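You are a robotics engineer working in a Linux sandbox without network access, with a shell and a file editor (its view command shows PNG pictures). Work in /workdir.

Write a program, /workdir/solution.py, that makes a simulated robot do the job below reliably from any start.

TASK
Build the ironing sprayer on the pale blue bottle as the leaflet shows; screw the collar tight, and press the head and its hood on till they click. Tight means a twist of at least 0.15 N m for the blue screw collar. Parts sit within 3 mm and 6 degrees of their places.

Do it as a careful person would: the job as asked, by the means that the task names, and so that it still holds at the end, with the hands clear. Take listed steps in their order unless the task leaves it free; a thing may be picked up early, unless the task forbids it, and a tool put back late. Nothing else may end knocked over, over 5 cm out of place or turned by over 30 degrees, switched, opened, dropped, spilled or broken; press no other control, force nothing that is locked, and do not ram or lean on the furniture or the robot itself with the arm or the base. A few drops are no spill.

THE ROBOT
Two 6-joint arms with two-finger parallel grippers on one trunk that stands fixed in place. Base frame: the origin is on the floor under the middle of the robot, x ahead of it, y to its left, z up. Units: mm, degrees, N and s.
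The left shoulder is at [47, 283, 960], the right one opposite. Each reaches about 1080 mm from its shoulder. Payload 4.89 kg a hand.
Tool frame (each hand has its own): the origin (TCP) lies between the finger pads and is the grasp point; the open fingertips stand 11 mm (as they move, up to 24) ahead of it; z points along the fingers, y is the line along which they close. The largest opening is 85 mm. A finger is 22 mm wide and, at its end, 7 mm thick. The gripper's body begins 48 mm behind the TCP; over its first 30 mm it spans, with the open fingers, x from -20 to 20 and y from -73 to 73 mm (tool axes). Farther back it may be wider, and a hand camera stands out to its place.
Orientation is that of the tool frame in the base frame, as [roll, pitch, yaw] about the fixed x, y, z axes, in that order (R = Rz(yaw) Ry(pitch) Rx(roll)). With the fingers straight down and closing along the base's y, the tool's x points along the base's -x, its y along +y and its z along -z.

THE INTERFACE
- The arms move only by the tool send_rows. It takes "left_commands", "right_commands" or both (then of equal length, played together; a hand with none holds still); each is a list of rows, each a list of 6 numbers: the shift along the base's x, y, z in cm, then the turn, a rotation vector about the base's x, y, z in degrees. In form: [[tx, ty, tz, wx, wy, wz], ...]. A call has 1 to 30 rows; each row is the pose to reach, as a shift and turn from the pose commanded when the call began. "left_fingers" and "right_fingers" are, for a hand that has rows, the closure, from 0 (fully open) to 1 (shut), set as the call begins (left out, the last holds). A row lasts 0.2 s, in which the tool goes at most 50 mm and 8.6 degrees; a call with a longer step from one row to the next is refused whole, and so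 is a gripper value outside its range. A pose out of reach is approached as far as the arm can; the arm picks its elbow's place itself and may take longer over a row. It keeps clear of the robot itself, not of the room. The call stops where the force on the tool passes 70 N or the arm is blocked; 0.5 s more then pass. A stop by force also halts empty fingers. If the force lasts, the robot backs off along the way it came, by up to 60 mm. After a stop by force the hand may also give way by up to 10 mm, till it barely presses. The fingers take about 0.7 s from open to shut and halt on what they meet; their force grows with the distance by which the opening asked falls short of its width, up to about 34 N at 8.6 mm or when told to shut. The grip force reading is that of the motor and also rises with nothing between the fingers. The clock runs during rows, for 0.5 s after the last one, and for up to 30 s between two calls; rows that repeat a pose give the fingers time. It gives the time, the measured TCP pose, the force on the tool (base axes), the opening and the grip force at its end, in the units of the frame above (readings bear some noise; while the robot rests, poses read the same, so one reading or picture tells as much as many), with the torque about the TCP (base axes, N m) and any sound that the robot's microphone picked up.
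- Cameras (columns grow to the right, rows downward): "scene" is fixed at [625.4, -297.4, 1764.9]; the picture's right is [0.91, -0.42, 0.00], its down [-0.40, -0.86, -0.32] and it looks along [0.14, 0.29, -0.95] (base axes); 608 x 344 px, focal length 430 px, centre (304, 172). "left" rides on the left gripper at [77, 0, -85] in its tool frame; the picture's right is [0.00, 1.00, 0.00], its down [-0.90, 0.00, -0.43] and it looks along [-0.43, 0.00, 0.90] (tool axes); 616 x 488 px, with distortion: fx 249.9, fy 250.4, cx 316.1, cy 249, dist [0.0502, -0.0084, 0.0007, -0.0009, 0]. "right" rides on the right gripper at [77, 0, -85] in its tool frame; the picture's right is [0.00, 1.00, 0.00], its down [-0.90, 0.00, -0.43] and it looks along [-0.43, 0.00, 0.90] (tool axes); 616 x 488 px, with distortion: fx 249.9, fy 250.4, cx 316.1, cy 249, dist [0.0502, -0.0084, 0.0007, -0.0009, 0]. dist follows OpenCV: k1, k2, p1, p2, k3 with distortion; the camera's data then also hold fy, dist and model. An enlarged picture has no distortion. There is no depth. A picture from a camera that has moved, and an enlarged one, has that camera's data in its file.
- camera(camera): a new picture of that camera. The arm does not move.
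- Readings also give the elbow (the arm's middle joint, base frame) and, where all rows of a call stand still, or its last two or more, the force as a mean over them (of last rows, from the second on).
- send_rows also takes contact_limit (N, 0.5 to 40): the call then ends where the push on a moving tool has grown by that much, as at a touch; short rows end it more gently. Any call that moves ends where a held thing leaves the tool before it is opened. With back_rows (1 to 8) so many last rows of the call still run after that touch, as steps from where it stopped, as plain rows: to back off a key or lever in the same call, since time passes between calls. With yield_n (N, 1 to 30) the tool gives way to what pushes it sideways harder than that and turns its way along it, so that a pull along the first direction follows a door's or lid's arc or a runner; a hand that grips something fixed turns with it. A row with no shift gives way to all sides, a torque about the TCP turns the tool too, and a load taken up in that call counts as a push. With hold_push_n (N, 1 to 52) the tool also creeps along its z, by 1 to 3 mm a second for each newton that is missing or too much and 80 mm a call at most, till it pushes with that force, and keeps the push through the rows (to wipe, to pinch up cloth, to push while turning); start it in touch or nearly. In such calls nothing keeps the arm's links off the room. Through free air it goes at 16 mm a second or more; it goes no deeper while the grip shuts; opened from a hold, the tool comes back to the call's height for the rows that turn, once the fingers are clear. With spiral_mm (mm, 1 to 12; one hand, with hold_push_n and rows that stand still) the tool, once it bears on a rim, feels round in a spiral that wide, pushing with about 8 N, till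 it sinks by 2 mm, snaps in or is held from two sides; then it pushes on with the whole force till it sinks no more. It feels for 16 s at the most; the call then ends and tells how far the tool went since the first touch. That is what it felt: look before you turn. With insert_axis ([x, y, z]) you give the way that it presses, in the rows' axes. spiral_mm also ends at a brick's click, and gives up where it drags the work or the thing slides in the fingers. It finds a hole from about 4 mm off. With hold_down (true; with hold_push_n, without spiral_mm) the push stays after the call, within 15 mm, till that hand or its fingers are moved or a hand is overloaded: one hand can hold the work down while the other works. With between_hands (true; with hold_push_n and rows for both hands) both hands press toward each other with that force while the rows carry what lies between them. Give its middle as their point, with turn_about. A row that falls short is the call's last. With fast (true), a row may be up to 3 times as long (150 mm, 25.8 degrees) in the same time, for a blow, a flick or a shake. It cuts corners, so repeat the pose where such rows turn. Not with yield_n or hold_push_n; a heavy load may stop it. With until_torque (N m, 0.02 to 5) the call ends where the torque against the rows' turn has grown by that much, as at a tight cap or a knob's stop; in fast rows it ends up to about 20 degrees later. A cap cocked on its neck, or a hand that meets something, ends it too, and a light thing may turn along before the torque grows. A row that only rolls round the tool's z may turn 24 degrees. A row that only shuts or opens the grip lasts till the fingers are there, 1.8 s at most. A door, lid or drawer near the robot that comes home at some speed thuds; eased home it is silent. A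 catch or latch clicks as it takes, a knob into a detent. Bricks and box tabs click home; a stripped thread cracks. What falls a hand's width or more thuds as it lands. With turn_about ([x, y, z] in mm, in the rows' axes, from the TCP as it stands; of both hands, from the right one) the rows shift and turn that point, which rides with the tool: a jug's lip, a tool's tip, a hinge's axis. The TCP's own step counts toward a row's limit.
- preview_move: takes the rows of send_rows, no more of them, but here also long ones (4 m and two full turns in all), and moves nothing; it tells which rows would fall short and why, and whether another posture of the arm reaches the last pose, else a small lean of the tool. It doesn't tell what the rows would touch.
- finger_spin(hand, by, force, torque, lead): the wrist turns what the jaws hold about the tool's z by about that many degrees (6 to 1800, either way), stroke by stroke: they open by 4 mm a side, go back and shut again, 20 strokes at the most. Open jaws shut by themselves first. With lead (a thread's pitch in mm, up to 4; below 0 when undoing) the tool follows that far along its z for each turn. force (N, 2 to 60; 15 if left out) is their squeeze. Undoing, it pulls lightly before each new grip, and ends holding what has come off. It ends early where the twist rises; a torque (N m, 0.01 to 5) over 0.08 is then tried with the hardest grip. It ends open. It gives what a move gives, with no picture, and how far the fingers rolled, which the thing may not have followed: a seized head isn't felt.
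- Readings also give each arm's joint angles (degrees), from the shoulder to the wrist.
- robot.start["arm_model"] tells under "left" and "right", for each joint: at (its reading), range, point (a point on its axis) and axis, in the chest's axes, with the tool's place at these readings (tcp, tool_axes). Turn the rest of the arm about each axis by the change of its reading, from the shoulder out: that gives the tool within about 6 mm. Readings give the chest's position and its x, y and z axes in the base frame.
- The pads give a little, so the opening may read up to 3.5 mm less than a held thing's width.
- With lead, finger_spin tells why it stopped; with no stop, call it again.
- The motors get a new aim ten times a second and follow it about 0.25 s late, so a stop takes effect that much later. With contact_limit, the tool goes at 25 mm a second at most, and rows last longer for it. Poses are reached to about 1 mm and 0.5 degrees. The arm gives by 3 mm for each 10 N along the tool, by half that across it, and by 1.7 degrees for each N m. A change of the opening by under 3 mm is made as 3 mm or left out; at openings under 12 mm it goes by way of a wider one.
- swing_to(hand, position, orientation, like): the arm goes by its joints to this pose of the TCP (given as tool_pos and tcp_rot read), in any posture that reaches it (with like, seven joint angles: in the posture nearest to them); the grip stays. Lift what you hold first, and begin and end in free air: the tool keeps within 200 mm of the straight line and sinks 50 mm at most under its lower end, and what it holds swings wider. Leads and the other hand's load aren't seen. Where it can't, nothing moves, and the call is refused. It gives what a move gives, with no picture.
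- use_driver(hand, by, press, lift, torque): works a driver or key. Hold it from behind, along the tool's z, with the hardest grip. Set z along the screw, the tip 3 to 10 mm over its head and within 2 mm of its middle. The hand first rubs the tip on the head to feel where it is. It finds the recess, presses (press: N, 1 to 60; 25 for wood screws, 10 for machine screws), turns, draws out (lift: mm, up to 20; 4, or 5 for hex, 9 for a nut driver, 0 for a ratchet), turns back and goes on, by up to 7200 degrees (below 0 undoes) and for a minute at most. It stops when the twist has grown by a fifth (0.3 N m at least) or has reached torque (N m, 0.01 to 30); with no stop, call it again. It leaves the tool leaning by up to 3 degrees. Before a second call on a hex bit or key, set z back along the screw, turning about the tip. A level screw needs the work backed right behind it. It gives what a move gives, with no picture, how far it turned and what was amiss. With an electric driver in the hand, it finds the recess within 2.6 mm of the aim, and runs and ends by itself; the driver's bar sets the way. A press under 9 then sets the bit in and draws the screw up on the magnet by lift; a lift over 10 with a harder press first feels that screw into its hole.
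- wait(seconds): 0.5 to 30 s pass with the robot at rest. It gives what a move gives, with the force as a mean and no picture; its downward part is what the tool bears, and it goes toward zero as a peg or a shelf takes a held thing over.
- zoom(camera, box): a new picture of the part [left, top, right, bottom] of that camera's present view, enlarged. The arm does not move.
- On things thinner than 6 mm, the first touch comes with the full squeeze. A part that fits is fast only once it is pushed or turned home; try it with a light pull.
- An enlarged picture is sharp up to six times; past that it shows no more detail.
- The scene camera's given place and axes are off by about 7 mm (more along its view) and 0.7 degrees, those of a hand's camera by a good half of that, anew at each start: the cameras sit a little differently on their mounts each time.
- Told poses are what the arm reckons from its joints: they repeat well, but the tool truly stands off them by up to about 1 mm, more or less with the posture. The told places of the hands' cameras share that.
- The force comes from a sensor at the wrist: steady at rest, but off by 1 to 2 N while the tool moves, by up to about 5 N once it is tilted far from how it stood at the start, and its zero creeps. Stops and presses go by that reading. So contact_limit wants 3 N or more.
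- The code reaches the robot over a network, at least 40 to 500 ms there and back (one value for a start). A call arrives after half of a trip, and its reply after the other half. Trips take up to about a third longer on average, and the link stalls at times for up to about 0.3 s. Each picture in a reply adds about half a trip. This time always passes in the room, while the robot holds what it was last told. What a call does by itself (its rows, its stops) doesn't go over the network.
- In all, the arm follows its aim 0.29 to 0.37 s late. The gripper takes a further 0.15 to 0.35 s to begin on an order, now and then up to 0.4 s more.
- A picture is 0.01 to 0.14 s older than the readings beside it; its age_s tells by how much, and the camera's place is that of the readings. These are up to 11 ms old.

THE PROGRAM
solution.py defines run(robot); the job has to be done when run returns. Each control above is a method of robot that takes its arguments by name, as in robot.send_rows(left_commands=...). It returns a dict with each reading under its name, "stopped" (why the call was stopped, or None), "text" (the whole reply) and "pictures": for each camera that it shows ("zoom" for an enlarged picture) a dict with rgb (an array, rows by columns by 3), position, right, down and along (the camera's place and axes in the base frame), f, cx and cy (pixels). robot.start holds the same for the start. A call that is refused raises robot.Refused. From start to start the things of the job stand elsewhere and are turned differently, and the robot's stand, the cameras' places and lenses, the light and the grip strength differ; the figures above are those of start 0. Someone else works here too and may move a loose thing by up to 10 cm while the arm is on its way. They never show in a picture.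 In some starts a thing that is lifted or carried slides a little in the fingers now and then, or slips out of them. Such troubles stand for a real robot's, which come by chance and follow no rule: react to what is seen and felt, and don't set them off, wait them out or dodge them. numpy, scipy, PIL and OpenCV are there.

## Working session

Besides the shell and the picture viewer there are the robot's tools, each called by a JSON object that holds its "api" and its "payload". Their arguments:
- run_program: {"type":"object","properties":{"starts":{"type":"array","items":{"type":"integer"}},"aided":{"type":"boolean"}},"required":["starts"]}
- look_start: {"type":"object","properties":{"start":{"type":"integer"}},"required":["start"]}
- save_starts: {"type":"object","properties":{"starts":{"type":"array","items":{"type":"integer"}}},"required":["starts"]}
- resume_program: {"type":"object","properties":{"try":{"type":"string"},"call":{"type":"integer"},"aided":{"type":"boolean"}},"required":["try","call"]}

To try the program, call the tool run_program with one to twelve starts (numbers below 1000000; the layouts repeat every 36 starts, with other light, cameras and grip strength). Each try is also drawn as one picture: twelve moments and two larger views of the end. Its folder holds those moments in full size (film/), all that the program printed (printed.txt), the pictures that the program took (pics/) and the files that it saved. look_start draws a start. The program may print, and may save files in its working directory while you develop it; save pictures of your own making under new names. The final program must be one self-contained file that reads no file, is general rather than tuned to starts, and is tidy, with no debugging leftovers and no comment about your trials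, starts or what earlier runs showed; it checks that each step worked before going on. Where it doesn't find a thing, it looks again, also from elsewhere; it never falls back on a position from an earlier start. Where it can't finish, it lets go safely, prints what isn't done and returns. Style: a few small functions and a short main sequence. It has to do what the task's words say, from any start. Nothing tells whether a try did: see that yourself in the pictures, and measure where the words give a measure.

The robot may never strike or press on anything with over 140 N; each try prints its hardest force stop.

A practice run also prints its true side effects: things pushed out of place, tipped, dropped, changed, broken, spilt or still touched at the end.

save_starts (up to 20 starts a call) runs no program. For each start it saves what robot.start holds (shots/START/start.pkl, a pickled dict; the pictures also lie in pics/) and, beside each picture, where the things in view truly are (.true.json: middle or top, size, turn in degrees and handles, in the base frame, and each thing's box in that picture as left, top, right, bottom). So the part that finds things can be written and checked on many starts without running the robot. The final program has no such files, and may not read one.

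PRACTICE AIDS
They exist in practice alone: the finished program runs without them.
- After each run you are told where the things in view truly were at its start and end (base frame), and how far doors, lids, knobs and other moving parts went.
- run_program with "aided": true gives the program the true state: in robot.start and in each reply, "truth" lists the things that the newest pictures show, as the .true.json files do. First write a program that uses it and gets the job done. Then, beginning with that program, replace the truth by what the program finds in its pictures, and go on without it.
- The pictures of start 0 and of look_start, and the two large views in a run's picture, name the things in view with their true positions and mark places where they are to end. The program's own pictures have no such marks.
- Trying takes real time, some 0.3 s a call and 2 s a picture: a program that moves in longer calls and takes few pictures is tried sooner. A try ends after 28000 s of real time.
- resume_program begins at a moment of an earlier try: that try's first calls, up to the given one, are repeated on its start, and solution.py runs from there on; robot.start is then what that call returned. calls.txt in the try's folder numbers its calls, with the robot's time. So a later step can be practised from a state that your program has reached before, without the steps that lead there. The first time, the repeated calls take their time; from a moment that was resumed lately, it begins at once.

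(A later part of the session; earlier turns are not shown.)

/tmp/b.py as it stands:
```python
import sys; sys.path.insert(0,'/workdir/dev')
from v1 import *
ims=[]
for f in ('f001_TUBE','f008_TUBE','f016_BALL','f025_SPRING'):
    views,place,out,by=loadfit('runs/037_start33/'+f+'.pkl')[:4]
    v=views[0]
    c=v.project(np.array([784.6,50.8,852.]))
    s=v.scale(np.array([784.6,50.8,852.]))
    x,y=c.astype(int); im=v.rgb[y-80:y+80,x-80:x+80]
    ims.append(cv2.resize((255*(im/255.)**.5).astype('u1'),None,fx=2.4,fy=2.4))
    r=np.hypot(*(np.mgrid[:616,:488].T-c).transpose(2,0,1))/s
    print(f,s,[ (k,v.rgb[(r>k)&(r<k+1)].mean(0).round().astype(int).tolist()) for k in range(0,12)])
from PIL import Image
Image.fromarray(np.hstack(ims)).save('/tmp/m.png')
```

```bash
cd /workdir && wc -l dev/a.py dev/b.py dev/dbg.py && cat dev/a.py
```

```text
  372 dev/a.py
 1092 dev/b.py
  132 dev/dbg.py
 1596 total
"""Build the ironing sprayer. Lengths are in mm, angles in degrees, poses are 4 x 4 matrices."""
from collections import Counter, namedtuple
from functools import lru_cache
from itertools import cycle, product

import cv2
import numpy as np
from scipy.ndimage import map_coordinates, maximum_filter1d
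from scipy.optimize import least_squares
from scipy.spatial import ConvexHull
from scipy.spatial.transform import Rotation


class Trouble(Exception):
    """A step did not come out as it should."""


class InPlace(Exception):
    """A part that was looked for is in its place already."""


# ---------------------------------------------------------------- poses

def pose(position=(0, 0, 0), rotation=None):
    result = np.eye(4)
    result[:3, 3] = position
    if rotation is not None:
        result[:3, :3] = rotation
    return result


def turn(vector):
    return Rotation.from_rotvec(vector, degrees=True).as_matrix()


def turn_vector(rotation):
    return Rotation.from_matrix(rotation).as_rotvec(degrees=True)


def spin(yaw):
    return turn([0, 0, yaw])


def tipped(pitch, roll=0.0):
    return pose(rotation=turn([roll, pitch, 0]))


def attitude(yaw, lean=0.0):
    """Fingers down; a positive lean swings the camera up over the fingertips."""
    return spin(yaw) @ turn([0, lean, 0]) @ np.diag([-1.0, 1.0, -1.0])


def apply(frame, points):
    return np.asarray(points, float) @ frame[:3, :3].T + frame[:3, 3]


def shifted(frame, shift):
    return pose(frame[:3, 3] + shift, frame[:3, :3])


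def raised(frame, height):
    return shifted(frame, [0, 0, height])


def nudged(frame, change):
    """The frame shifted by change[:3] and turned about its origin by change[3:]."""
    return pose(frame[:3, 3] + change[:3], turn(change[3:]) @ frame[:3, :3])


def wrap(angle):
    return (angle + 180) % 360 - 180


def heading(vector):
    return np.degrees(np.arctan2(vector[1], vector[0]))


def tilt(frame):
    return np.degrees(np.arccos(np.clip(frame[2, 2], -1, 1)))


inv = np.linalg.inv
norm = np.linalg.norm


# ---------------------------------------------------------------- shapes

def line(start, end, spacing=0.8):
    start, end = np.array(start, float), np.array(end, float)
    count = int(np.clip(norm(end - start) / spacing, 2, 40))
    points = start + np.outer((np.arange(count) + 0.5) / count, end - start)
    return np.c_[points, np.tile((end - start) / norm(end - start), (count, 1))]


def ring(radius, height):
    a = np.linspace(0, 2 * np.pi, int(30 + 4 * radius), endpoint=False)
    return np.c_[radius * np.cos(a), radius * np.sin(a), height + 0 * a, -np.sin(a), np.cos(a), 0 * a]


class Lathe:
    """A round body: rows of (height, inner radius, outer radius), and its edges worth fitting."""

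    def __init__(self, rows, rings, walls=()):
        self.rows, self.walls = np.array(rows, float), walls
        self.rings = [ring(*each) for each in rings]

    def edges(self, eye):
        sides = []
        for radius, low, high in self.walls:
            if norm(eye[:2]) > max(3 * radius, 0.3 * abs(eye[2])):
                for sign in (1, -1):
                    x, y, _ = spin(heading(eye) + sign * np.degrees(np.arccos(radius / norm(eye[:2]))))[:, 0] * radius
                    sides.append(line([x, y, low], [x, y, high]))
        return np.vstack(self.rings + sides)

    def holds(self, points):
        radius, z = norm(points[..., :2], axis=-1), points[..., 2]
        heights, inner, outer = self.rows.T
        return ((z > heights[0]) & (z < heights[-1] - 0.1)
                & (radius > np.interp(z, heights, inner) + 0.1) & (radius < np.interp(z, heights, outer) - 0.1))


class Ball:
    def __init__(self, radius):
        self.radius = radius

    def edges(self, eye):
        facing = Rotation.align_vectors([eye - [0, 0, self.radius]], [[0, 0, 1]])[0].as_matrix()
        outline = ring(self.radius, 0)
        return np.c_[outline[:, :3] @ facing.T + [0, 0, self.radius], outline[:, 3:] @ facing.T]

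    def holds(self, points):
        return norm(points - [0, 0, self.radius], axis=-1) < self.radius - 0.2


class Hull:
    """A convex body along x: rows of (x, bottom, top, half width), grown all round by its edges' radius."""

    def __init__(self, rows, radius=0.0):
        corners = np.array([[x, side * half, z] for x, low, high, half in rows for side in (1, -1) for z in (low, high)])
        rounding = np.array([turn([0, up, 0])[:, 0] @ spin(yaw) for up in range(-90, 91, 30) for yaw in range(0, 360, 30)])
        hull = ConvexHull((corners[:, None] + radius * rounding).reshape(-1, 3) if radius else corners)
        self.faces, self.low, self.high = np.unique(hull.equations.round(6), axis=0), hull.min_bound, hull.max_bound
        ridges = [(hull.points[np.delete(hull.simplices[face], k)], hull.equations[[face, beside]])
                  for face, others in enumerate(hull.neighbors) for k, beside in enumerate(others) if face < beside]
        self.ridges = [(line(*ends), faces) for ends, faces in ridges if norm(ends[0] - ends[1]) > 2.5]

    def edges(self, eye):
        return np.vstack([points for points, faces in self.ridges if np.prod(faces @ [*eye, 1]) < 0])

    def holds(self, points):
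        inside = ((points > self.low) & (points < self.high)).all(axis=-1)
        near = points[inside]
        inside[inside] = np.all([near @ face[:3] + face[3] < -0.1 for face in self.faces], axis=0)
        return inside


class Marks:
    """Lines on a body's flat face, which looks along z."""

    def __init__(self, *lines):
        self.lines = np.vstack(lines)

    def edges(self, eye):
        return self.lines if eye[2] > 0.2 * norm(eye) else self.lines[:0]

    def holds(self, points):
        return np.zeros(points.shape[:-1], bool)


class Group:
    """Shapes fixed to each other, each with its pose in the group."""

    def __init__(self, *members):
        self.members = [member if isinstance(member, tuple) else (member, pose()) for member in members]

    def edges(self, eye):
        found = [(shape.edges(apply(inv(place), eye)), place) for shape, place in self.members]
        return np.vstack([np.c_[apply(place, e[:, :3]), e[:, 3:] @ place[:3, :3].T] for e, place in found])

    def holds(self, points):
        return np.any([shape.holds(apply(inv(place), points)) for shape, place in self.members], axis=0)


def block(x0, x1, half, z0, z1, radius=0.0):
    return Hull([(x, z0 + radius, z1 - radius, half - radius) for x in (x0 + radius, x1 - radius)], radius)


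def slot(mouth, end, half, z):
    """The three sides of an opening in a flat face."""
    corners = [(mouth, half, z), (end, half, z), (end, -half, z), (mouth, -half, z)]
    return Marks(*[line(*ends) for ends in zip(corners, corners[1:])])


NECK = Lathe([(-22, 11.5, 13.85), (0, 11.5, 13.85)], [(11.5, 0), (13.85, 0)])
SEAL = Lathe([(0, 9.3, 11.2), (6, 9.3, 11.2), (6.1, 9.3, 13.9), (8, 9.3, 13.9), (8.5, 9.8, 13.9), (9, 10.3, 13.4)],
             [(13.9, 8.5), (13.9, 6.3), (10.3, 9), (11.2, 0), (9.3, 0)], [(11.2, 0, 6)])
BARREL = Lathe([(0, 3.4, 8.5), (3, 7, 9), (49, 7, 9), (49.1, 7, 13.9), (50.8, 7, 13.9), (51.5, 7.7, 13.9), (52, 8.2, 13.4)],
               [(13.9, 51.5), (13.9, 49.4), (8.2, 52), (7, 50.8), (8.5, 0)], [(9, 4, 48)])
TUBE = Lathe([(0, -1, 2.9), (72.4, -1, 2.9), (73.2, -1, 6.55), (78, 3, 6.55), (79.4, 4, 6.55), (80, 4.5, 6)],
             [(6.55, 79.4), (6.55, 73.3), (4.5, 80), (3.05, 78)], [(2.9, 3, 72), (6.55, 73.5, 79)])
BALL = Ball(4.3)
SPRING = Lathe([(0, 5.3, 6.3), (24, 5.3, 6.3)], [(6.3, 23.3), (5.3, 0.7), (6.3, 0.5)], [(6.3, 0, 24)])
PISTON = Lathe([(0, -1, 5.5), (2, -1, 6.7), (9, -1, 6.7), (9.1, -1, 3.6), (43, -1, 3.6), (46, -1, 2.3)],
               [(6.7, 8.8), (6.7, 2), (2.3, 46), (3.6, 43)], [(3.6, 9, 43), (6.7, 2, 9)])
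BUSH = Lathe([(0, 3.9, 6.6), (5, 3.9, 6.6), (5.1, 3.9, 13.9), (7.5, 3.9, 13.9), (8, 4.1, 13.4)],
             [(13.9, 7.5), (13.9, 5.2), (4, 7.9), (6.6, 0.3), (3.9, 0)], [(6.6, 1, 5)])
COLLAR = Lathe([(0, 15.8, 17.9), (1.5, 14.3, 17.9), (18.5, 14.3, 17.9), (18.6, 4.9, 17.5), (21, 4.9, 17.5), (21.5, 4.9, 17)],
               [(17.5, 21), (4.9, 21.5), (17.8, 0), (14.3, 1.5), (14.3, 18.5)], [(17.9, 0, 18)])
NOSE = Hull([(16, 14.5, 21.5, 3.5), (39.7, 14.5, 21.5, 3.5), (41.8, 15.5, 20.5, 2.5)])
HEAD = Group(block(-20, 16, 9, 9, 27, 2), NOSE, Lathe([(0, -1, 9), (9, -1, 9)], [(9, 0.4)], [(9, 0.5, 8.5)]))
BLADE = [(8, -4.8, 5, 7), (17.5, -3.4, 3.6, 7), (28.5, -1, 4.6, 6.8), (38.5, 3.2, 8.2, 6.6), (46.3, 9.7, 13.4, 6.4)]
TRIGGER = Group(block(-5, 5, 8, -8, 8), *[(Hull(rows), tipped(90)) for rows in zip(BLADE, BLADE[1:])])
SOCKET = Marks(*[line(spin(yaw) @ [half, -half, 0], spin(yaw) @ [half, half, 0], 0.5) for yaw in range(0, 360, 90) for half in (3.7, 4.85)])
NOZZLE = Group(block(0, 18.8, 8, -8, 8), (SOCKET, tipped(-90)), (Marks(ring(3.6, 19.3)), tipped(90)))
HOOD = Group(Hull([(-19.5, 6.6, 15.4, 10.5), (-16.1, 2, 19.8, 10.5), (0.6, 2, 21.6, 10.5), (17.6, 2, 19.7, 10.5)], 2),
             (slot(-18, 16, 9.35, 0), tipped(180)), (slot(-1, -18.3, 9.35, 19.6), tipped(90)))


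# ---------------------------------------------------------------- seeing

CAMERA = pose([76.7, 0, -84.8], np.array([[0, 1, 0], [-0.9039, 0, -0.4278], [-0.4278, 0, 0.9039]]).T)


def fingertip(width):
    """How far the fingertips stand ahead of the TCP at this opening."""
    return np.sqrt(57.5 ** 2 - (width / 2 - 5.5) ** 2) - 33


def finger_shape(width):
    """The fingers and their links, as far as they hide things from a camera (tool frame)."""
    tip = fingertip(width)
    boxes = [(11.3, -0.3, 7.5, tip - 38, tip + 0.3), (8, 7, 14, tip - 38, tip - 3), (20, -3, 30, tip - 90, tip - 33),
             (20, -width / 2, 0, -90, -48)]
    return Group(*[(block(-x, x, (far - near) / 2, low, high), pose([0, side * (width + near + far) / 2, 0]))
                   for x, near, far, low, high in boxes for side in (1, -1)])


class View:
    """An enlarged (so undistorted) picture with the pose of its camera."""

    def __init__(self, picture, tool, camera, screens):
        self.rgb, self.tool, self.camera, self.screens = picture["rgb"], tool, camera, screens
        self.focal, self.centre = picture["f"], np.array([picture["cx"], picture["cy"]]) - 0.5
        self.image = cv2.GaussianBlur(np.log(self.rgb + np.float32(20)), (0, 0), 1.3)
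        self.slope = np.stack(np.gradient(self.image, axis=(1, 0)), axis=-1)
        self.grain = max(float(np.median(norm(self.slope[::4, ::4, :, 0], axis=-1))), 0.002)

    @property
    def eye(self):
        return self.camera[:3, 3]

    def project(self, points):
        seen = apply(inv(self.camera), points)
        return self.centre + self.focal * seen[..., :2] / seen[..., 2:]

    def point(self, pixel, height):
        """Where the ray through a pixel meets the level plane at this height."""
        pixel = (np.asarray(pixel, float) - self.centre) / self.focal
        ray = np.concatenate([pixel, np.ones_like(pixel[..., :1])], axis=-1) @ self.camera[:3, :3].T
        return self.eye + ray * (height - self.eye[2]) / ray[..., 2:]

    def scale(self, point):
        return self.focal / apply(inv(self.camera), point)[2]

    def outline(self, shape, place, screens=()):
        """The shape's unhidden edge points (its own frame), their pixels and their normals in the picture."""
        edges = shape.edges(apply(inv(place), self.eye))
        points = apply(place, edges[:, :3])
        toward = (self.eye - points) / norm(self.eye - points, axis=1, keepdims=True)
        rays = points[:, None] + toward[:, None] * np.geomspace(0.5, 90, 45)[:, None]
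        keep = np.ones(len(points), bool)
        for body, where in [(shape, place), *self.screens, *screens]:
            keep &= ~body.holds(apply(inv(where), rays)).any(axis=1)
        pixels = self.project(points)
        along = self.project(points + 0.01 * edges[:, 3:] @ place[:3, :3].T) - pixels
        keep &= norm(along, axis=1) > 0.002 * self.scale(place[:3, 3])
        normals = along[:, ::-1] * [1, -1] / (norm(along, axis=1, keepdims=True) + 1e-12)
        return edges[keep, :3], pixels[keep], normals[keep]

    def support(self, pixels, normals, shifts):
        """For each shift of an outline: how much of it then lies on edges of the picture."""
        codes, back = np.unique(np.rint(shifts / 2) @ [1, 1j], return_inverse=True)
        every = len(pixels) // 150 + 1
        spots = np.rint(pixels[::every] + 2 * np.c_[codes.real, codes.imag][:, None]).astype(int)
        spots = np.clip(spots, 0, np.array(self.rgb.shape[1::-1]) - 1)
        across = norm(np.einsum("spck,pk->spc", self.slope[spots[..., 1], spots[..., 0]], normals[::every]), axis=-1)
        return every * (across / (across + 8 * self.grain)).sum(axis=1)[back]

    def nearest_edges(self, pixels, normals, span):
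        """For each outline point: the offset of the clearest edge near it, and how far that edge stands out of the grain."""
        steps = np.arange(-np.ceil(span) - 1, np.ceil(span) + 1.1, 0.5)
        spots = pixels[:, None] + steps[:, None] * normals[:, None]
        colours = np.stack([map_coordinates(self.image[..., c], [spots[..., 1], spots[..., 0]], order=1, mode="nearest")
                            for c in range(3)], axis=-1)
        slope, steps = norm(colours[:, 2:] - colours[:, :-2], axis=-1), steps[1:-1]
        before, peak, after = slope[:, :-2], slope[:, 1:-1], slope[:, 2:]
        merit = (peak >= before) * (peak >= after) * peak * np.exp(-0.5 * (steps[1:-1] / span) ** 2)
        at = np.arange(len(pixels)), merit.argmax(axis=1)
        fine = 0.25 * (before - after)[at] / ((before - 2 * peak + after)[at] - 1e-9)
        return steps[1:-1][at[1]] + np.clip(fine, -0.5, 0.5), peak[at] / self.grain * (merit[at] > 0)

    def evidence(self, shape, place, screens):
        """The length of clear edges that a pose accounts for, less the length of its outline that lies on none."""
        _, pixels, normals = self.outline(shape, place, screens)
        _, contrast = self.nearest_edges(pixels, normals, 0.45 * self.scale(place[:3, 3]))
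        return np.sum(contrast / (contrast + 12) - 0.45)


def matches(shape, place, view, span, screens=()):
    """Edge points of the shape with the picture's edges that they belong to; span is in mm."""
    points, pixels, normals = view.outline(shape, place, screens)
    offsets, contrast = view.nearest_edges(pixels, normals, max(2.0, span * view.scale(place[:3, 3])))
    return points, pixels + offsets[:, None] * normals, normals, np.clip((contrast - 2) / 4, 0, 1)


def misfit(place, view, match):
    points, found, normals, trust = match
    return ((view.project(apply(place, points)) - found) * normals).sum(axis=1) * trust


def best_shift(shape, views, place, ranges, screens):
    """The shift, within the columns of `ranges` either way, that lays the shape best on the pictures' edges."""
    step = 2.5 / max(view.scale(place[:3, 3]) for view in views)
    counts = np.minimum(norm(ranges, axis=0) // step, 40)
    grid = np.stack(np.meshgrid(*[np.arange(-n, n + 1) / max(n, 1) for n in counts]), axis=-1).reshape(-1, 3)
    shifts, support = grid @ ranges.T, np.zeros(len(grid))
    for view in views:
        points, pixels, normals = view.outline(shape, place, screens)
        if len(points):
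            middle = apply(place, points.mean(axis=0))
            support += view.support(pixels, normals, view.project(middle + shifts) - view.project(middle))
    return shifts[np.argmax((support + 1) * (1 - 0.05 * norm(grid, axis=1) ** 2))]


def fit(shape, views, place, give, reach=0.0, screens=(), axes=np.eye(3)):
    """Fit a shape to one or two pictures. give: the doubt along and about the axes. Returns the pose and a score from 0 to 1.
    Two cameras never quite agree across their lines of sight; there the first one is believed."""
    basis = np.kron(np.eye(2), axes) * give
    if reach:
        place = shifted(place, best_shift(shape, views, place, basis[:3, :3] * reach / max(give[:3]), screens))
    basis = basis[:, np.flatnonzero(give)]
    skew = np.cross(views[0].eye - place[:3, 3], views[-1].eye - place[:3, 3])
    skew /= norm(skew) + 1
    values = np.zeros(basis.shape[1] + 1)

    def places(v):
        return [nudged(shifted(place, k * v[-1] * skew), basis @ v[:-1]) for k in range(len(views))]

    for span in (0.9, 0.5, 0.3, 0.2):
        found = [matches(shape, each, view, span, screens) for each, view in zip(places(values), views)]

        def residuals(v):
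            errors = np.concatenate([misfit(*each) for each in zip(places(v), views, found)])
            return np.r_[errors / (1 + (errors / (5 * span)) ** 2) ** 0.4, 3 * v]

        values = least_squares(residuals, values, method="lm", max_nfev=60).x
    good = [match[3] * (abs(misfit(each, view, match)) < max(1.2, 0.25 * view.scale(place[:3, 3])))
            for each, view, match in zip(places(values), views, found)]
    return places(values)[0], float(sum(map(np.sum, good)) / max(sum(map(len, good)), 20))


def best_fit(fits, enough):
    """The best of some (pose, score) pairs; none are drawn after one that is good enough."""
    tried = []
    for each in fits:
        tried.append(each)
        if each[1] > enough:
            break
    return max(tried, key=lambda each: each[1], default=(None, 0))
```

```bash
cd /workdir && sed -n 1,520p dev/b.py
```

```text
# ---------------------------------------------------------------- the arms

STRETCH = 812


class Hand:
    """One arm with its gripper and camera. It may hold a part: load is its grip on it, and ready tells
    whether the part can be mounted with that grip."""

    def __init__(self, robot, side):
        self.robot, self.side = robot, side
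        self.sign = 1 if side == "left" else -1
        self.base = np.array(robot.start["chest position"]) + [60, 420 * self.sign, 0]
        self.parking = pose([460, 350 * self.sign, 1110], attitude(-40 * self.sign, -15))
        self.mount, self.bias = CAMERA, np.zeros(3)
        self.other, self.elbow_room = None, np.inf
        self.part, self.load, self.ready, self.clicked = None, None, False, False
        self.read(robot.start)
        self.aim = self.tool

    def read(self, reply):
        rotation = Rotation.from_euler("xyz", reply[self.side + "_tcp_rot"], degrees=True).as_matrix()
        self.tool = pose(reply[self.side + "_tool_pos"] + self.bias, rotation)
        self.width, self.squeeze = reply[self.side + "_grip_width"], reply[self.side + "_grasp_force"]
        self.text = reply["text"]

    def posture(self, tool):
        """The arm's heading, the way from its shoulder to its wrist, and the last joint's angle for a tool pose."""
        wrist = apply(tool, [0, 0, -242]) - self.base
        bearing = heading(wrist) + self.sign * np.degrees(np.arcsin(min(1, 134 / norm(wrist[:2]))))
        across = spin(bearing)[:, 1]
        link = np.cross(tool[:3, 2], across)
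        link /= norm(link)
        wrist = wrist - 100 * link
        last = np.degrees(np.arctan2(np.cross(tool[:3, 0], -link) @ tool[:3, 2], -link @ tool[:3, 0]))
        return bearing, wrist - across * (wrist @ across), last

    def reaches(self, tool, spare=9):
        _, wrist, last = self.posture(tool)
        return norm(wrist) < STRETCH - spare and abs(last) < 169 and self.sign * (self.base + wrist)[1] < self.elbow_room

    def within_reach(self, tool):
        """The pose, drawn toward the shoulder if it lies too far out."""
        wrist = self.posture(tool)[1]
        return shifted(tool, -wrist * [1, 1, 0] * max(0, norm(wrist) - STRETCH) * norm(wrist) / norm(wrist[:2]) ** 2)

    def yaw(self, tool):
        """The tool's yaw, counted on from the arm's heading so that it follows the last joint."""
        bearing = self.posture(tool)[0]
        return bearing + wrap(heading(tool[:3, 1]) - 90 - bearing)

    def between(self, start, end, step):
        """Poses from start to end; the turn about the vertical goes the way the last joint allows."""
        yaws = self.yaw(start), self.yaw(end)
        leans = [spin(-yaw) @ tool[:3, :3] for yaw, tool in zip(yaws, (start, end))]
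        swing, shift = turn_vector(leans[1] @ leans[0].T), end[:3, 3] - start[:3, 3]
        count = int(max(norm(shift) / step, np.hypot(yaws[1] - yaws[0], norm(swing)) / 7.5)) + 1
        poses = [self.within_reach(pose(start[:3, 3] + shift * k, spin(yaws[0] + (yaws[1] - yaws[0]) * k) @ turn(swing * k) @ leans[0]))
                 for k in np.arange(1, count + 1) / count]
        longest = max(norm(a[:3, 3] - b[:3, 3]) for a, b in zip([start] + poses, poses))
        return poses if longest < 48 or step < 3 else self.between(start, end, step * 0.7)

    def play(self, poses, **options):
        """Run through the poses. Returns whether a limit among the options ended the move."""
        for first in range(0, len(poses), 22):
            batch = poses[first:first + 22]
            rows = [[*(p[:3, 3] - self.aim[:3, 3]) / 10, *turn_vector(p[:3, :3] @ self.aim[:3, :3].T)] for p in batch]
            reply = self.robot.send_rows(**{self.side + "_commands": np.round(rows, 4).tolist()}, **options)
            self.read(reply)
            self.other.read(reply)
            stop = reply["stopped"]
            self.aim = self.tool if stop or "out of reach" in self.text else batch[-1]
            self.clicked |= "snap" in self.text
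            if "thud" in self.text or stop and "asked" not in stop:
                raise Trouble(stop or "something fell")
            if stop:
                return True
        return False

    def move(self, *goals, step=36.0, **options):
        poses = [self.aim]
        for goal in goals:
            poses += self.between(poses[-1], self.within_reach(goal), step)
        return self.play(poses[1:] + poses[-1:], **options)

    def travel(self, goal, height=1000):
        """Go to a pose by way of the free air above the board."""
        self.aim = self.tool
        self.move(*[raised(each, max(0, height - each[2, 3])) for each in (self.aim, goal)], goal)

    def park(self):
        if norm(self.tool - self.parking) > 10:
            self.travel(self.parking, 1030)

    def settle(self, goal):
        """Go to a pose close by and correct what the joints leave over."""
        self.move(goal, step=15)
        for _ in range(2):
            error = np.r_[goal[:3, 3] - self.tool[:3, 3], turn_vector(goal[:3, :3] @ self.tool[:3, :3].T)]
            if norm(error[:3]) < 0.4 and norm(error[3:]) < 0.5:
                break
            self.play([nudged(self.aim, 0.8 * error)] * 2)

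    def glide(self, goal, **options):
        """Move slowly from a settled pose, keeping its correction."""
        return self.move(shifted(self.aim, goal[:3, 3] - self.tool[:3, 3]), step=3, **options)

    def open_to(self, width):
        self.play([self.aim] * 2, **{self.side + "_fingers": float(np.clip(1 - width / 85.5, 0, 1))})

    def release(self, lift, wider=11):
        """Open the fingers a little and go up."""
        self.part, self.load, self.ready = None, None, False
        self.open_to(self.width + wider)
        self.move(raised(self.aim, lift), step=15)

    def look(self, point, size):
        """A picture that shows at least `size` mm around the point."""
        seen = apply(inv(self.tool @ self.mount), point)
        u, v = np.array([316, 249]) + 250 * seen[:2] / seen[2]
        half = np.clip(250 * size / seen[2], 41, 244) * np.array([616 / 488, 1])
        u, v = np.clip([u, v], half, [616, 488] - half)
        box = np.round([u - half[0], v - half[1], u + half[0], v + half[1]]).tolist()
        picture = self.robot.zoom(camera=self.side, box=box)["pictures"]["zoom"]
        axes = np.array([picture["right"], picture["down"], picture["along"]]).T
        tool = pose(self.tool[:3, 3], Rotation.from_matrix(axes @ CAMERA[:3, :3].T).as_matrix())
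        screens = [(finger_shape(hand.width), hand.tool) for hand in (self, self.other)]
        return View(picture, tool, tool @ self.mount, screens)

    def look_with_both(self, point, size):
        return [self.look(point, size), self.other.look(point, size)]

    def vantage(self, point, yaw, lean, distance, above=0.0):
        """The tool pose from which the camera sees the point `above` degrees off its axis, away from the fingers."""
        rotation = attitude(yaw, lean)
        ray = apply(self.mount, distance * turn([above, 0, 0])[:, 2])
        return pose(np.asarray(point) - rotation @ ray, rotation)

    def toward(self, frame):
        return heading(frame[:3, 3] - self.base)

    def watch(self, rim, work_heading):
        """Stand off to the side of the other hand, which points along work_heading, and face the bottle's top."""
        self.open_to(85.5)
        self.travel(self.vantage(apply(rim, [0, 0, 25]), work_heading - 95 * self.sign, -42, 285), 1030)


def calibrate(hand, rim):
    """Find how the hand's camera sits on its mount from several views of the bottle's rim. Returns the rim's pose."""
    views, values = [], np.zeros(9)
    for yaw, lean, distance, above in ((-45, -38, 190, 5), (0, -45, 170, 10), (45, -35, 280, 5), (130, 38, 260, 10),
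                                       (155, 35, 170, -10), (155, 42, 280, -10)):
        hand.move(hand.vantage(rim[:3, 3], hand.toward(rim) + hand.sign * yaw, lean, distance, above))
        views.append(hand.look(rim[:3, 3], 32))

    def residuals(values):
        for view in views:
            view.camera = view.tool @ CAMERA @ nudged(pose(), values[:6])
        errors = [misfit(shifted(rim, values[6:]), view, match) for view, match in found]
        return np.r_[np.concatenate(errors), values[:3] / 4, values[3:6] / 0.4]

    for doubt, reach, fewest in ((5, 15, 3), (2, 4, 4), (1, 0, 5)):
        fits = [fit(NECK, [view], shifted(rim, values[6:]), [doubt] * 3 + [0] * 3, reach) for view in views]
        found = [(view, matches(NECK, seen, view, 0.2)) for view, (seen, score) in zip(views, fits) if score > 0.65]
        if len(found) < fewest:
            raise Trouble("the bottle's neck is not seen clearly")
        values = least_squares(residuals, values, loss="soft_l1", f_scale=0.7).x
        residuals(values)
    hand.mount = CAMERA @ nudged(pose(), values[:6])
    return shifted(rim, values[6:])


@lru_cache(maxsize=None)
def gripper_points(width):
    """Points all over the gripper, its camera and its wrist (tool frame), as it opens by 9 mm from this width."""
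    tip, half = fingertip(width), width / 2
    boxes = [(-11, 11, half, half + 12, tip - 38, tip), (-8, 8, half + 12, half + 18.5, tip - 38, tip - 5),
             (-19, 19, half, half + 34.5, tip - 50, tip - 34), (-20, 20, 0, half / 2 + 50, -50, tip - 50),
             (-20, 20, 0, half / 4 + 63, -95, -50), (-38, 38, 0, 38, -200, -95), (-50, 50, 0, 50, -290, -200),
             (38, 98, 0, 15, -125, -81), (-60, -28, 0, 24, -125, -78)]
    points = []
    for box in boxes:
        spacing = 4 if box[4] > -40 else 9
        axes = [np.linspace(low, high, int((high - low) / spacing) + 2) for low, high in zip(box[::2], box[1::2])]
        points.append(np.stack(np.meshgrid(*axes), axis=-1).reshape(-1, 3))
    points = np.vstack(points)
    return np.vstack([points, points * [1, -1, 1]])


# ---------------------------------------------------------------- the parts and their board

MAT_HEIGHT = 762.0
RIM_HEIGHT = 125.0
ROD_TOP = 36.5
NOSE_HEADING = 89.0

# Hues as log(red / green) and log(blue / green), taken against the mat's own.
HUES = {"mat": (0, 0), "grey": (0.19, 0.04), "wood": (0.42, -0.22), "wood's edge": (0.2, -0.12), "pale": (-0.07, 0.17),
        "blue": (-0.2, 0.42), "green": (-0.42, -0.3), "red": (0.95, -0.06), "yellow": (0.34, -0.8)}


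class Column:
    """Something fixed on the board: a square of this half side, grown by a radius, up to its top."""

    def __init__(self, x, y, half, radius, top):
        self.shape, self.place, self.half, self.radius, self.top = self, pose([x, y, 0]), half, radius, top
        grid = np.mgrid[-45:46, -45:46, top:top + 1].reshape(3, -1).T
        self.cloud = grid[self.holds(grid)]

    def holds(self, points):
        return (norm(np.maximum(abs(points[..., :2]) - self.half, 0), axis=-1) <= self.radius) & (points[..., 2] <= self.top)


# The bottle in its pocket, and the holders of the parts.
FIXTURES = [Column(*each) for each in (
    (0, 0, 42, 0, 28), (0, 0, 17, 12, 85), (0, 0, 0, 29, 102), (0, 0, 0, 16, 125), (-120, 110, 0, 11, 14),
    (-120, 175, 0, 15, 23), (-120, 240, 0, 8.5, 40), (-15, 120, 0, 4, 15), (-15, 185, 0, 4, 11), (-15, 250, 0, 12.5, 7),
    (-120, -110, 0, 6, 13), (-120, -269, 0, 8, 24), (-10, -137.5, 9, 0, 76), (-10, -205, 9, 0, 14))]
POST = block(-23.5, -5.5, 9, -63, 12.5)

Grip = namedtuple("Grip", "tool width askew", defaults=[False])


def pad_grip(point, width, yaw, lean, pad=(-11, 0)):
    """The grip that lays a spot of the pads (across the finger, back from its tip) on a point."""
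    rotation = attitude(yaw, lean)
    return Grip(pose(np.asarray(point) - rotation @ [pad[0], 0, fingertip(width) - pad[1]], rotation), width)


def corner_grips(width, contact, *setbacks):
    """Grips on a round part with the pads' corners, which touch it from a given height up."""
    return [pad_grip([-back, 0, contact - back * np.tan(np.radians(lean))], width, 180, lean) for back in setbacks for lean in (35, 45, 22)]


class Part:
    """look: its hue and range of shades. stand: its holder on the board, if it has one.
    seat: its place on the rim, or on the head for the head's own parts.
    rests: the ways in which it can lie on the mat, and grips: those that it is mounted with; the best come first."""

    def __init__(self, name, shape, look, stand, seat, squeeze, rests, grips):
        self.name, self.shape, (self.hue, self.shade) = name, shape, look
        self.stand, self.seat = stand and pose(stand, spin(90)), pose(seat)
        self.squeeze, self.grips = squeeze, grips
        grid = np.mgrid[-25:45:0.6, -18.3:18.4:0.6, -48.3:82:0.9].reshape(3, -1).T
        inside = grid[shape.holds(grid)]
        self.cloud = inside[np.random.default_rng(0).permutation(len(inside))[:3000]]
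        self.low, self.high = inside.min(axis=0), inside.max(axis=0)
        self.middle, self.size = (self.low + self.high) / 2, norm(self.high - self.low) / 2
        self.rests = [raised(rest, 0.3 - apply(rest, inside)[:, 2].min()) for rest in rests]
        self.round = isinstance(shape, (Lathe, Ball))

    def spins_freely(self, place):
        return self.round and abs(place[2, 2]) > 0.9

    def alike(self, place):
        """The poses that cannot be told from this one."""
        if self.spins_freely(place):
            return [place @ pose(rotation=spin(yaw)) for yaw in range(0, 360, 6)]
        return [place @ tipped(0, roll) for roll in range(0, 360, 90)] if self.shape is NOZZLE else [place]


DARK, ANY, LIGHT = (-3, -0.25), (-3, 3), (0.1, 3)
UP, ON_EDGE, OVER, SIDES = tipped(0), tipped(78), tipped(180), [tipped(0, 90), tipped(0, -90)]
seal = Part("seal", SEAL, ("grey", DARK), (-120, 110, 8), (0, 0, -6), 3.5, [UP, tipped(66), ON_EDGE, OVER], corner_grips(27.8, 3, 0.8))
barrel = Part("barrel", BARREL, ("grey", LIGHT), (-120, 175, 0), (0, 0, -46), 5, [UP, tipped(84), OVER], corner_grips(27.8, 41, 4, 9))
tube = Part("dip tube", TUBE, ("grey", LIGHT), (-120, 240, 0), (0, 0, -113.5), 5, [tipped(87)], corner_grips(13.1, 69, 3.5, 11))
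ball = Part("ball", BALL, ("grey", ANY), (-15, 120, 15.7), (0, 0, -36.8), 3.5, [UP],
            corner_grips(8.6, 0.6, 0.8) + corner_grips(8.6, 2, 0.8))
spring = Part("spring", SPRING, ("grey", ANY), (-15, 185, 0), (0, 0, -33.5), 3.5, [UP, tipped(90)], corner_grips(12.6, 15.1, 3, 8, 12))
piston = Part("piston", PISTON, ("green", ANY), (-15, 250, 0), (0, 0, -9.5), 5, [UP, tipped(95)],
              corner_grips(7.2, 33.8, 4, 11) + [pad_grip([2, 0, 41], 7.2, 180, 53, (11, 0))])
bush = Part("bush", BUSH, ("yellow", ANY), (-120, -110, 8), (0, 0, 1), 5, [UP, ON_EDGE, OVER],
            corner_grips(27.8, 0.5, 1.2) + corner_grips(27.8, 2.4, 0.8))
collar = Part("collar", COLLAR, ("blue", ANY), None, (0, 0, -9.5), 5, [UP, tipped(90), OVER], corner_grips(35.8, 7, 2, 7))
head = Part("head", HEAD, ("grey", LIGHT), (-120, -269, 14), (0, 0, 25.5), 8, [UP, *SIDES, tipped(-90), OVER],
            [pad_grip([0, 0, 18.3], 18, 180, 45, (0, 9))])
trigger = Part("trigger", TRIGGER, ("blue", ANY), (-10, -123.5, 63.5), (21.2, 0, 17.8), 6, [tipped(-82), OVER, *SIDES, tipped(99)],
               [pad_grip([-5.5, 0, 12.5], 16, 180, lean, (-12.3, 20)) for lean in (28, 36, 45)] + [pad_grip([11.6, 0, -11], 16, 0, 45)])
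nozzle = Part("nozzle", NOZZLE, ("red", ANY), (-10, -214.4, 22), (26.3, 0, 17.8), 6, [UP, tipped(90), tipped(-90)],
              [pad_grip([13.5, 0, -4], 16, 180, lean) for lean in (45, 52)])
hood = Part("hood", HOOD, ("blue", ANY), None, (-4, 0, 9.2), 8, [UP, *SIDES, tipped(90), tipped(-90), OVER],
            [pad_grip([-1, 0, 15], 25, 180, 45, (0, 9))])
PARTS = [seal, barrel, tube, ball, spring, piston, bush, collar, head, trigger, nozzle, hood]
HIDDEN = [tube, ball, spring]


class Ground:
    """A height map of what stands on the board, to tell how much room a gripper or a part has."""

    def __init__(self, board, points):
        self.board = board
        heights = np.full((800, 1400), -50, "f4")
        np.maximum.at(heights, self.cells(points), points[:, 2])
        discs = {gap: cv2.getStructuringElement(cv2.MORPH_ELLIPSE, (2 * gap + 3,) * 2) for gap in (1, 2, 3, 5, 8)}
        self.levels = {gap: np.maximum(cv2.dilate(heights, disc) + gap, 0.8) for gap, disc in discs.items()}

    @staticmethod
    def cells(points):
        return tuple(np.clip(np.rint(points[:, :2]).astype(int) + [500, 700], 0, [799, 1399]).T)

    def room(self, frame, points):
        points = apply(inv(self.board) @ frame, points)
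        cells = self.cells(points)
        return max([gap for gap, heights in self.levels.items() if (points[:, 2] > heights[cells]).all()], default=0)


class Bench:
    """The two arms, the board (origin under the bottle's axis) and what is known of the parts: where each was last seen,
    which may have fallen over, how far those on the nose stand forward, and the steps done."""

    def __init__(self, robot):
        self.left, self.right = self.hands = Hand(robot, "left"), Hand(robot, "right")
        self.left.other, self.right.other = self.right, self.left
        self.board, self.places, self.upset, self.slack, self.done = None, {}, set(), {}, []

    @property
    def rim(self):
        return raised(self.board, RIM_HEIGHT)

    @property
    def mounted(self):
        return [part for part in PARTS if any(step.part is part for step in self.done)]

    def seat(self, part):
        """Where a part belongs; for the collar, where it lies before it is screwed down."""
        if part is head:
            return head_pose(self, working_heading(self))
        return self.rim if part is collar else (self.rim if part.round else self.places[head]) @ part.seat

    def hands_near(self, part):
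        """Both hands, the one on the part's side first."""
        return self.hands[::1 if (inv(self.board) @ self.places.get(part, self.board))[1, 3] > -20 else -1]

    def on_stand(self, part):
        return part.stand is not None and norm((self.places[part] - self.board @ part.stand)[:3, 3]) < 5

    def surroundings(self, part):
        """Everything on the board but a part and the holder that it sits on, each with its pose."""
        columns = [each for each in FIXTURES if not (self.on_stand(part) and norm((part.stand - each.place)[:2, 3]) < 20)]
        return [*((each, self.board @ each.place) for each in columns), *(each for each in self.places.items() if each[0] is not part)]

    def ground(self, part):
        return Ground(self.board, np.vstack([apply(inv(self.board) @ place, thing.cloud) for thing, place in self.surroundings(part)]))

    def screens(self, part):
        """What may hide some of a loose part."""
        return [(thing.shape, place) for thing, place in self.surroundings(part) if norm((place - self.places[part])[:2, 3]) < 120]

    def stack(self):
        """The neck with what shows of the round parts on it."""
        shown = [part for part in self.mounted if part in (seal, barrel, piston, bush, collar)]
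        return Group(NECK, *[(part.shape, part.seat) for part in shown])


# ---------------------------------------------------------------- finding things

def mat_pixels(view):
    red, green, blue = cv2.GaussianBlur(view.image, (0, 0), 1.5).transpose(2, 0, 1)
    mask = (2 * green - red - blue > 0.16) & (green - red > 0.03) & (green - blue > 0.03)
    _, labels, stats, _ = cv2.connectedComponentsWithStats(cv2.morphologyEx(mask.astype("u1"), cv2.MORPH_OPEN, np.ones((5, 5))))
    return np.isin(labels, 1 + np.flatnonzero(stats[1:, 4] > 0.1 * stats[1:, 4].max(initial=0)))


def find_board(bench):
    """Find the green mat, then the bottle on it, and set both cameras and arms by the bottle's rim."""
    for x, y in ((800, 60), (720, 0), (880, 120)):
        points = []
        for hand in bench.hands:
            spot = [x, y + 220 * hand.sign, MAT_HEIGHT]
            hand.move(hand.vantage(spot, 0, -5, 520, 15))
            view = hand.look(spot, 1000)
            points += view.point(np.argwhere(mat_pixels(view))[::7, ::-1], MAT_HEIGHT)[:, :2].tolist()
        middle, sides, angle = cv2.minAreaRect(np.float32(points or [[0, 0]]))
        if abs(np.sort(sides) - [335, 895]).max() > 35:
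            continue
        rim = pose([*middle, MAT_HEIGHT], spin((angle + 45) % 90 - 45)) @ pose([45, 0, RIM_HEIGHT])
        bench.left.elbow_room = rim[1, 3] + 490
        try:
            bench.right.park()
            rim = calibrate(bench.left, rim)
            bench.left.park()
            bench.right.bias += (rim - calibrate(bench.right, rim))[:3, 3]
            bench.right.park()
        except Trouble:
            continue
        bench.board = raised(rim, -RIM_HEIGHT)
        return [survey(bench, hand) for hand in bench.hands]
    raise Trouble("the board with the bottle is not seen")


def patches(view, board, blanks):
    """Patches on the mat that are not of its colour: (hue, shade, pixels). The points in blanks are left out."""
    colour = view.image - np.median(view.image[mat_pixels(view)], axis=0)
    nearest = norm((colour[..., ::2] - colour[..., 1:2])[:, :, None] - np.array([*HUES.values()]), axis=-1).argmin(axis=-1)

    def level(height):
        return apply(inv(board), view.point(np.mgrid[:616, :488].T, board[2, 3] + height))[..., :2]

    on_mat = (abs(level(0) + [45, 0]) < [160, 444]).all(axis=-1)
    for height, radius in ((40, 28), (65, 28), (90, 28), (125, 22), (165, 30)):
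        on_mat &= norm(level(height), axis=-1) > radius
    for point in blanks:
        cv2.circle(on_mat.view("u1"), view.project(point).astype(int).tolist(), 2, 0, -1)
    for index, hue in enumerate(HUES):
        mask = cv2.morphologyEx(((nearest == index) & on_mat).astype("u1"), cv2.MORPH_OPEN, np.ones((3, 3)))
        count, labels, stats, _ = cv2.connectedComponentsWithStats(mask)
        for label in range(1, count):
            if 20 < stats[label, 4] < 9000 and any(part.hue == hue for part in PARTS):
                yield hue, colour[labels == label].mean(), np.argwhere(labels == label)[:, ::-1]


def silhouette(view, part, place):
    """The pixels that a part covers."""
    pixels = np.rint(view.project(apply(place, part.cloud))).astype(int)
    corner = pixels.min(axis=0) - 4
    mask = np.zeros(pixels.max(axis=0) - corner + 5, "u1")
    mask[tuple((pixels - corner).T)] = 1
    return np.argwhere(cv2.morphologyEx(mask, cv2.MORPH_CLOSE, np.ones((4, 4)))) + corner


def overlap(pixels, others):
    shared = len(np.intersect1d(pixels @ [1, 4096], others @ [1, 4096], assume_unique=True))
    return shared / (len(pixels) + len(others) - shared)


def laid_over(view, pixels, part, place):
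    """Shift a part over the mat until it covers a patch: (overlap, pose)."""
    height = apply(place, part.middle)[2]
    middle = view.point(pixels.mean(axis=0), height)
    place = shifted(place, middle - apply(place, part.middle))
    covered = silhouette(view, part, place)
    slip = np.rint(pixels.mean(axis=0) - covered.mean(axis=0)).astype(int)
    return overlap(covered + slip, pixels), shifted(place, middle - view.point(covered.mean(axis=0), height))


def explanations(bench, view, pixels, part):
    """How well the part, on its holder or loose on the mat, would account for a patch: (merit, pose)."""
    if part.stand is not None:
        yield 1.6 * overlap(silhouette(view, part, bench.board @ part.stand), pixels), bench.board @ part.stand
    for rest in part.rests if part in bench.upset else [rest for rest in part.rests if tilt(rest) < 1]:
        yaws = [0] if part.spins_freely(rest) else range(0, 360, 8)
        laid = [laid_over(view, pixels, part, bench.board @ pose(rotation=spin(yaw)) @ rest) for yaw in yaws]
        peaks = maximum_filter1d([merit for merit, _ in laid], 5, mode="wrap")
        yield from (each for each, peak in zip(laid, peaks) if each[0] == peak)


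def sightings(bench, view, blanks):
    """For each loose part, the poses in which it accounts for a patch about as well as any part does; the best first."""
    seen = {part: [] for part in PARTS if part not in bench.mounted}
    for hue, shade, pixels in patches(view, bench.board, blanks):
        options = [(merit, place, part) for part in seen if part.hue == hue and part.shade[0] < shade < part.shade[1]
                   for merit, place in explanations(bench, view, pixels, part)]
        least = max([0.55] + [merit - 0.15 for merit, _, _ in options])
        for merit, place, part in options:
            if merit > least:
                seen[part].append((merit, place))
    return {part: sorted(ranked, key=lambda each: -each[0]) for part, ranked in seen.items() if ranked}


def survey(bench, hand, shift=(0, 0), blanks=()):
    """Look over the hand's half of the board and note where the loose parts are. Returns their sightings."""
    spot = apply(bench.board, [-70, 185 * hand.sign, 0])
    hand.other.park()
    hand.travel(shifted(hand.vantage(spot, 0, -10, 400, 15), [shift[0], shift[1] * hand.sign, 0]), 1030)
    seen = sightings(bench, hand.look(spot, 215), blanks)
    bench.places.update({part: ranked[0][1] for part, ranked in seen.items() if ranked[0][0] > 0.75})
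    return seen


def fit_loose(part, shape, views, place, screens):
    """Fit a part that rests on the mat or on its holder."""
    lying, free = tilt(place) > 1, part.spins_freely(place)
    give = [3, 3, 0.5 * (lying or len(views) > 1), 1.5 * lying, 1.5 * lying, 0 if free else 5]
    middle = pose(apply(place, part.middle))
    starts = [middle @ pose(rotation=spin(yaw)) @ inv(middle) @ place for yaw in ([0] if free else [0, 4, -4, 8, -8])]
    return best_fit((fit(shape, views, start, give, 6, screens) for start in starts), 0.8)


def inspect(bench, hand, part, places):
    """Decide between poses of a part by close looks from two open sides. Notes the best and tells if it is good enough."""
    bench.places[part], middle, views = places[0], apply(places[0], part.middle), []
    screens = bench.screens(part)

    def is_hidden(tool):
        ray = np.linspace(middle, (tool @ hand.mount)[:3, 3], 60)[2:]
        return any(shape.holds(apply(inv(place), ray)).any() for shape, place in screens)

    tools = [hand.vantage(middle, hand.toward(places[0]) + swing, -12, 260) for swing in (-50, 50, 0, -90, 90)]
    for tool in sorted(tools, key=is_hidden)[:2]:
        hand.travel(tool)
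        views.append(hand.look(middle, part.size + 10))
    fits = [fit_loose(part, part.shape, views, place, screens) for place in places]
    bench.places[part], score = max(fits, key=lambda each: sum(view.evidence(part.shape, each[0], screens) for view in views))
    return score > 0.45


def find(bench, part):
    """Look for a part and note its pose. If need be, look from other places too, and at last without the other parts,
    as it may lie against one of its own colour."""
    hands = bench.hands_near(part)
    others = [point for other, place in bench.places.items() if other is not part for point in apply(place, other.cloud)]
    for shift, blanks in (((0, 0), []), ((0, 0), []), ((110, -120), []), ((-40, 70), []), ((0, 0), others)):
        for hand in hands:
            ranked = survey(bench, hand, shift, blanks).get(part, [])
            places = [place for merit, place in ranked[:12] if merit > ranked[0][0] - 0.12]
            if len(places) == 1 and ranked[0][0] > 0.8 or places and inspect(bench, hand, part, places):
                return
        bench.upset.add(part)
    find_on_bottle(bench, part)


def face_top(bench):
    """Bring both cameras to bear on the bottle's top, from above and from the side. Returns the upper hand."""
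    hand = bench.left if bench.left.load else bench.right
    yaw = hand.toward(bench.rim) - 40 * hand.sign
    middle = apply(bench.places[head], [10, 0, 18]) if head in bench.mounted else apply(bench.rim, [0, 0, 30])
    hand.other.park()
    hand.travel(hand.vantage(middle, yaw, -20, 235, 16), 1030)
    hand.other.watch(bench.rim, yaw - 15 * hand.sign)
    return hand
```

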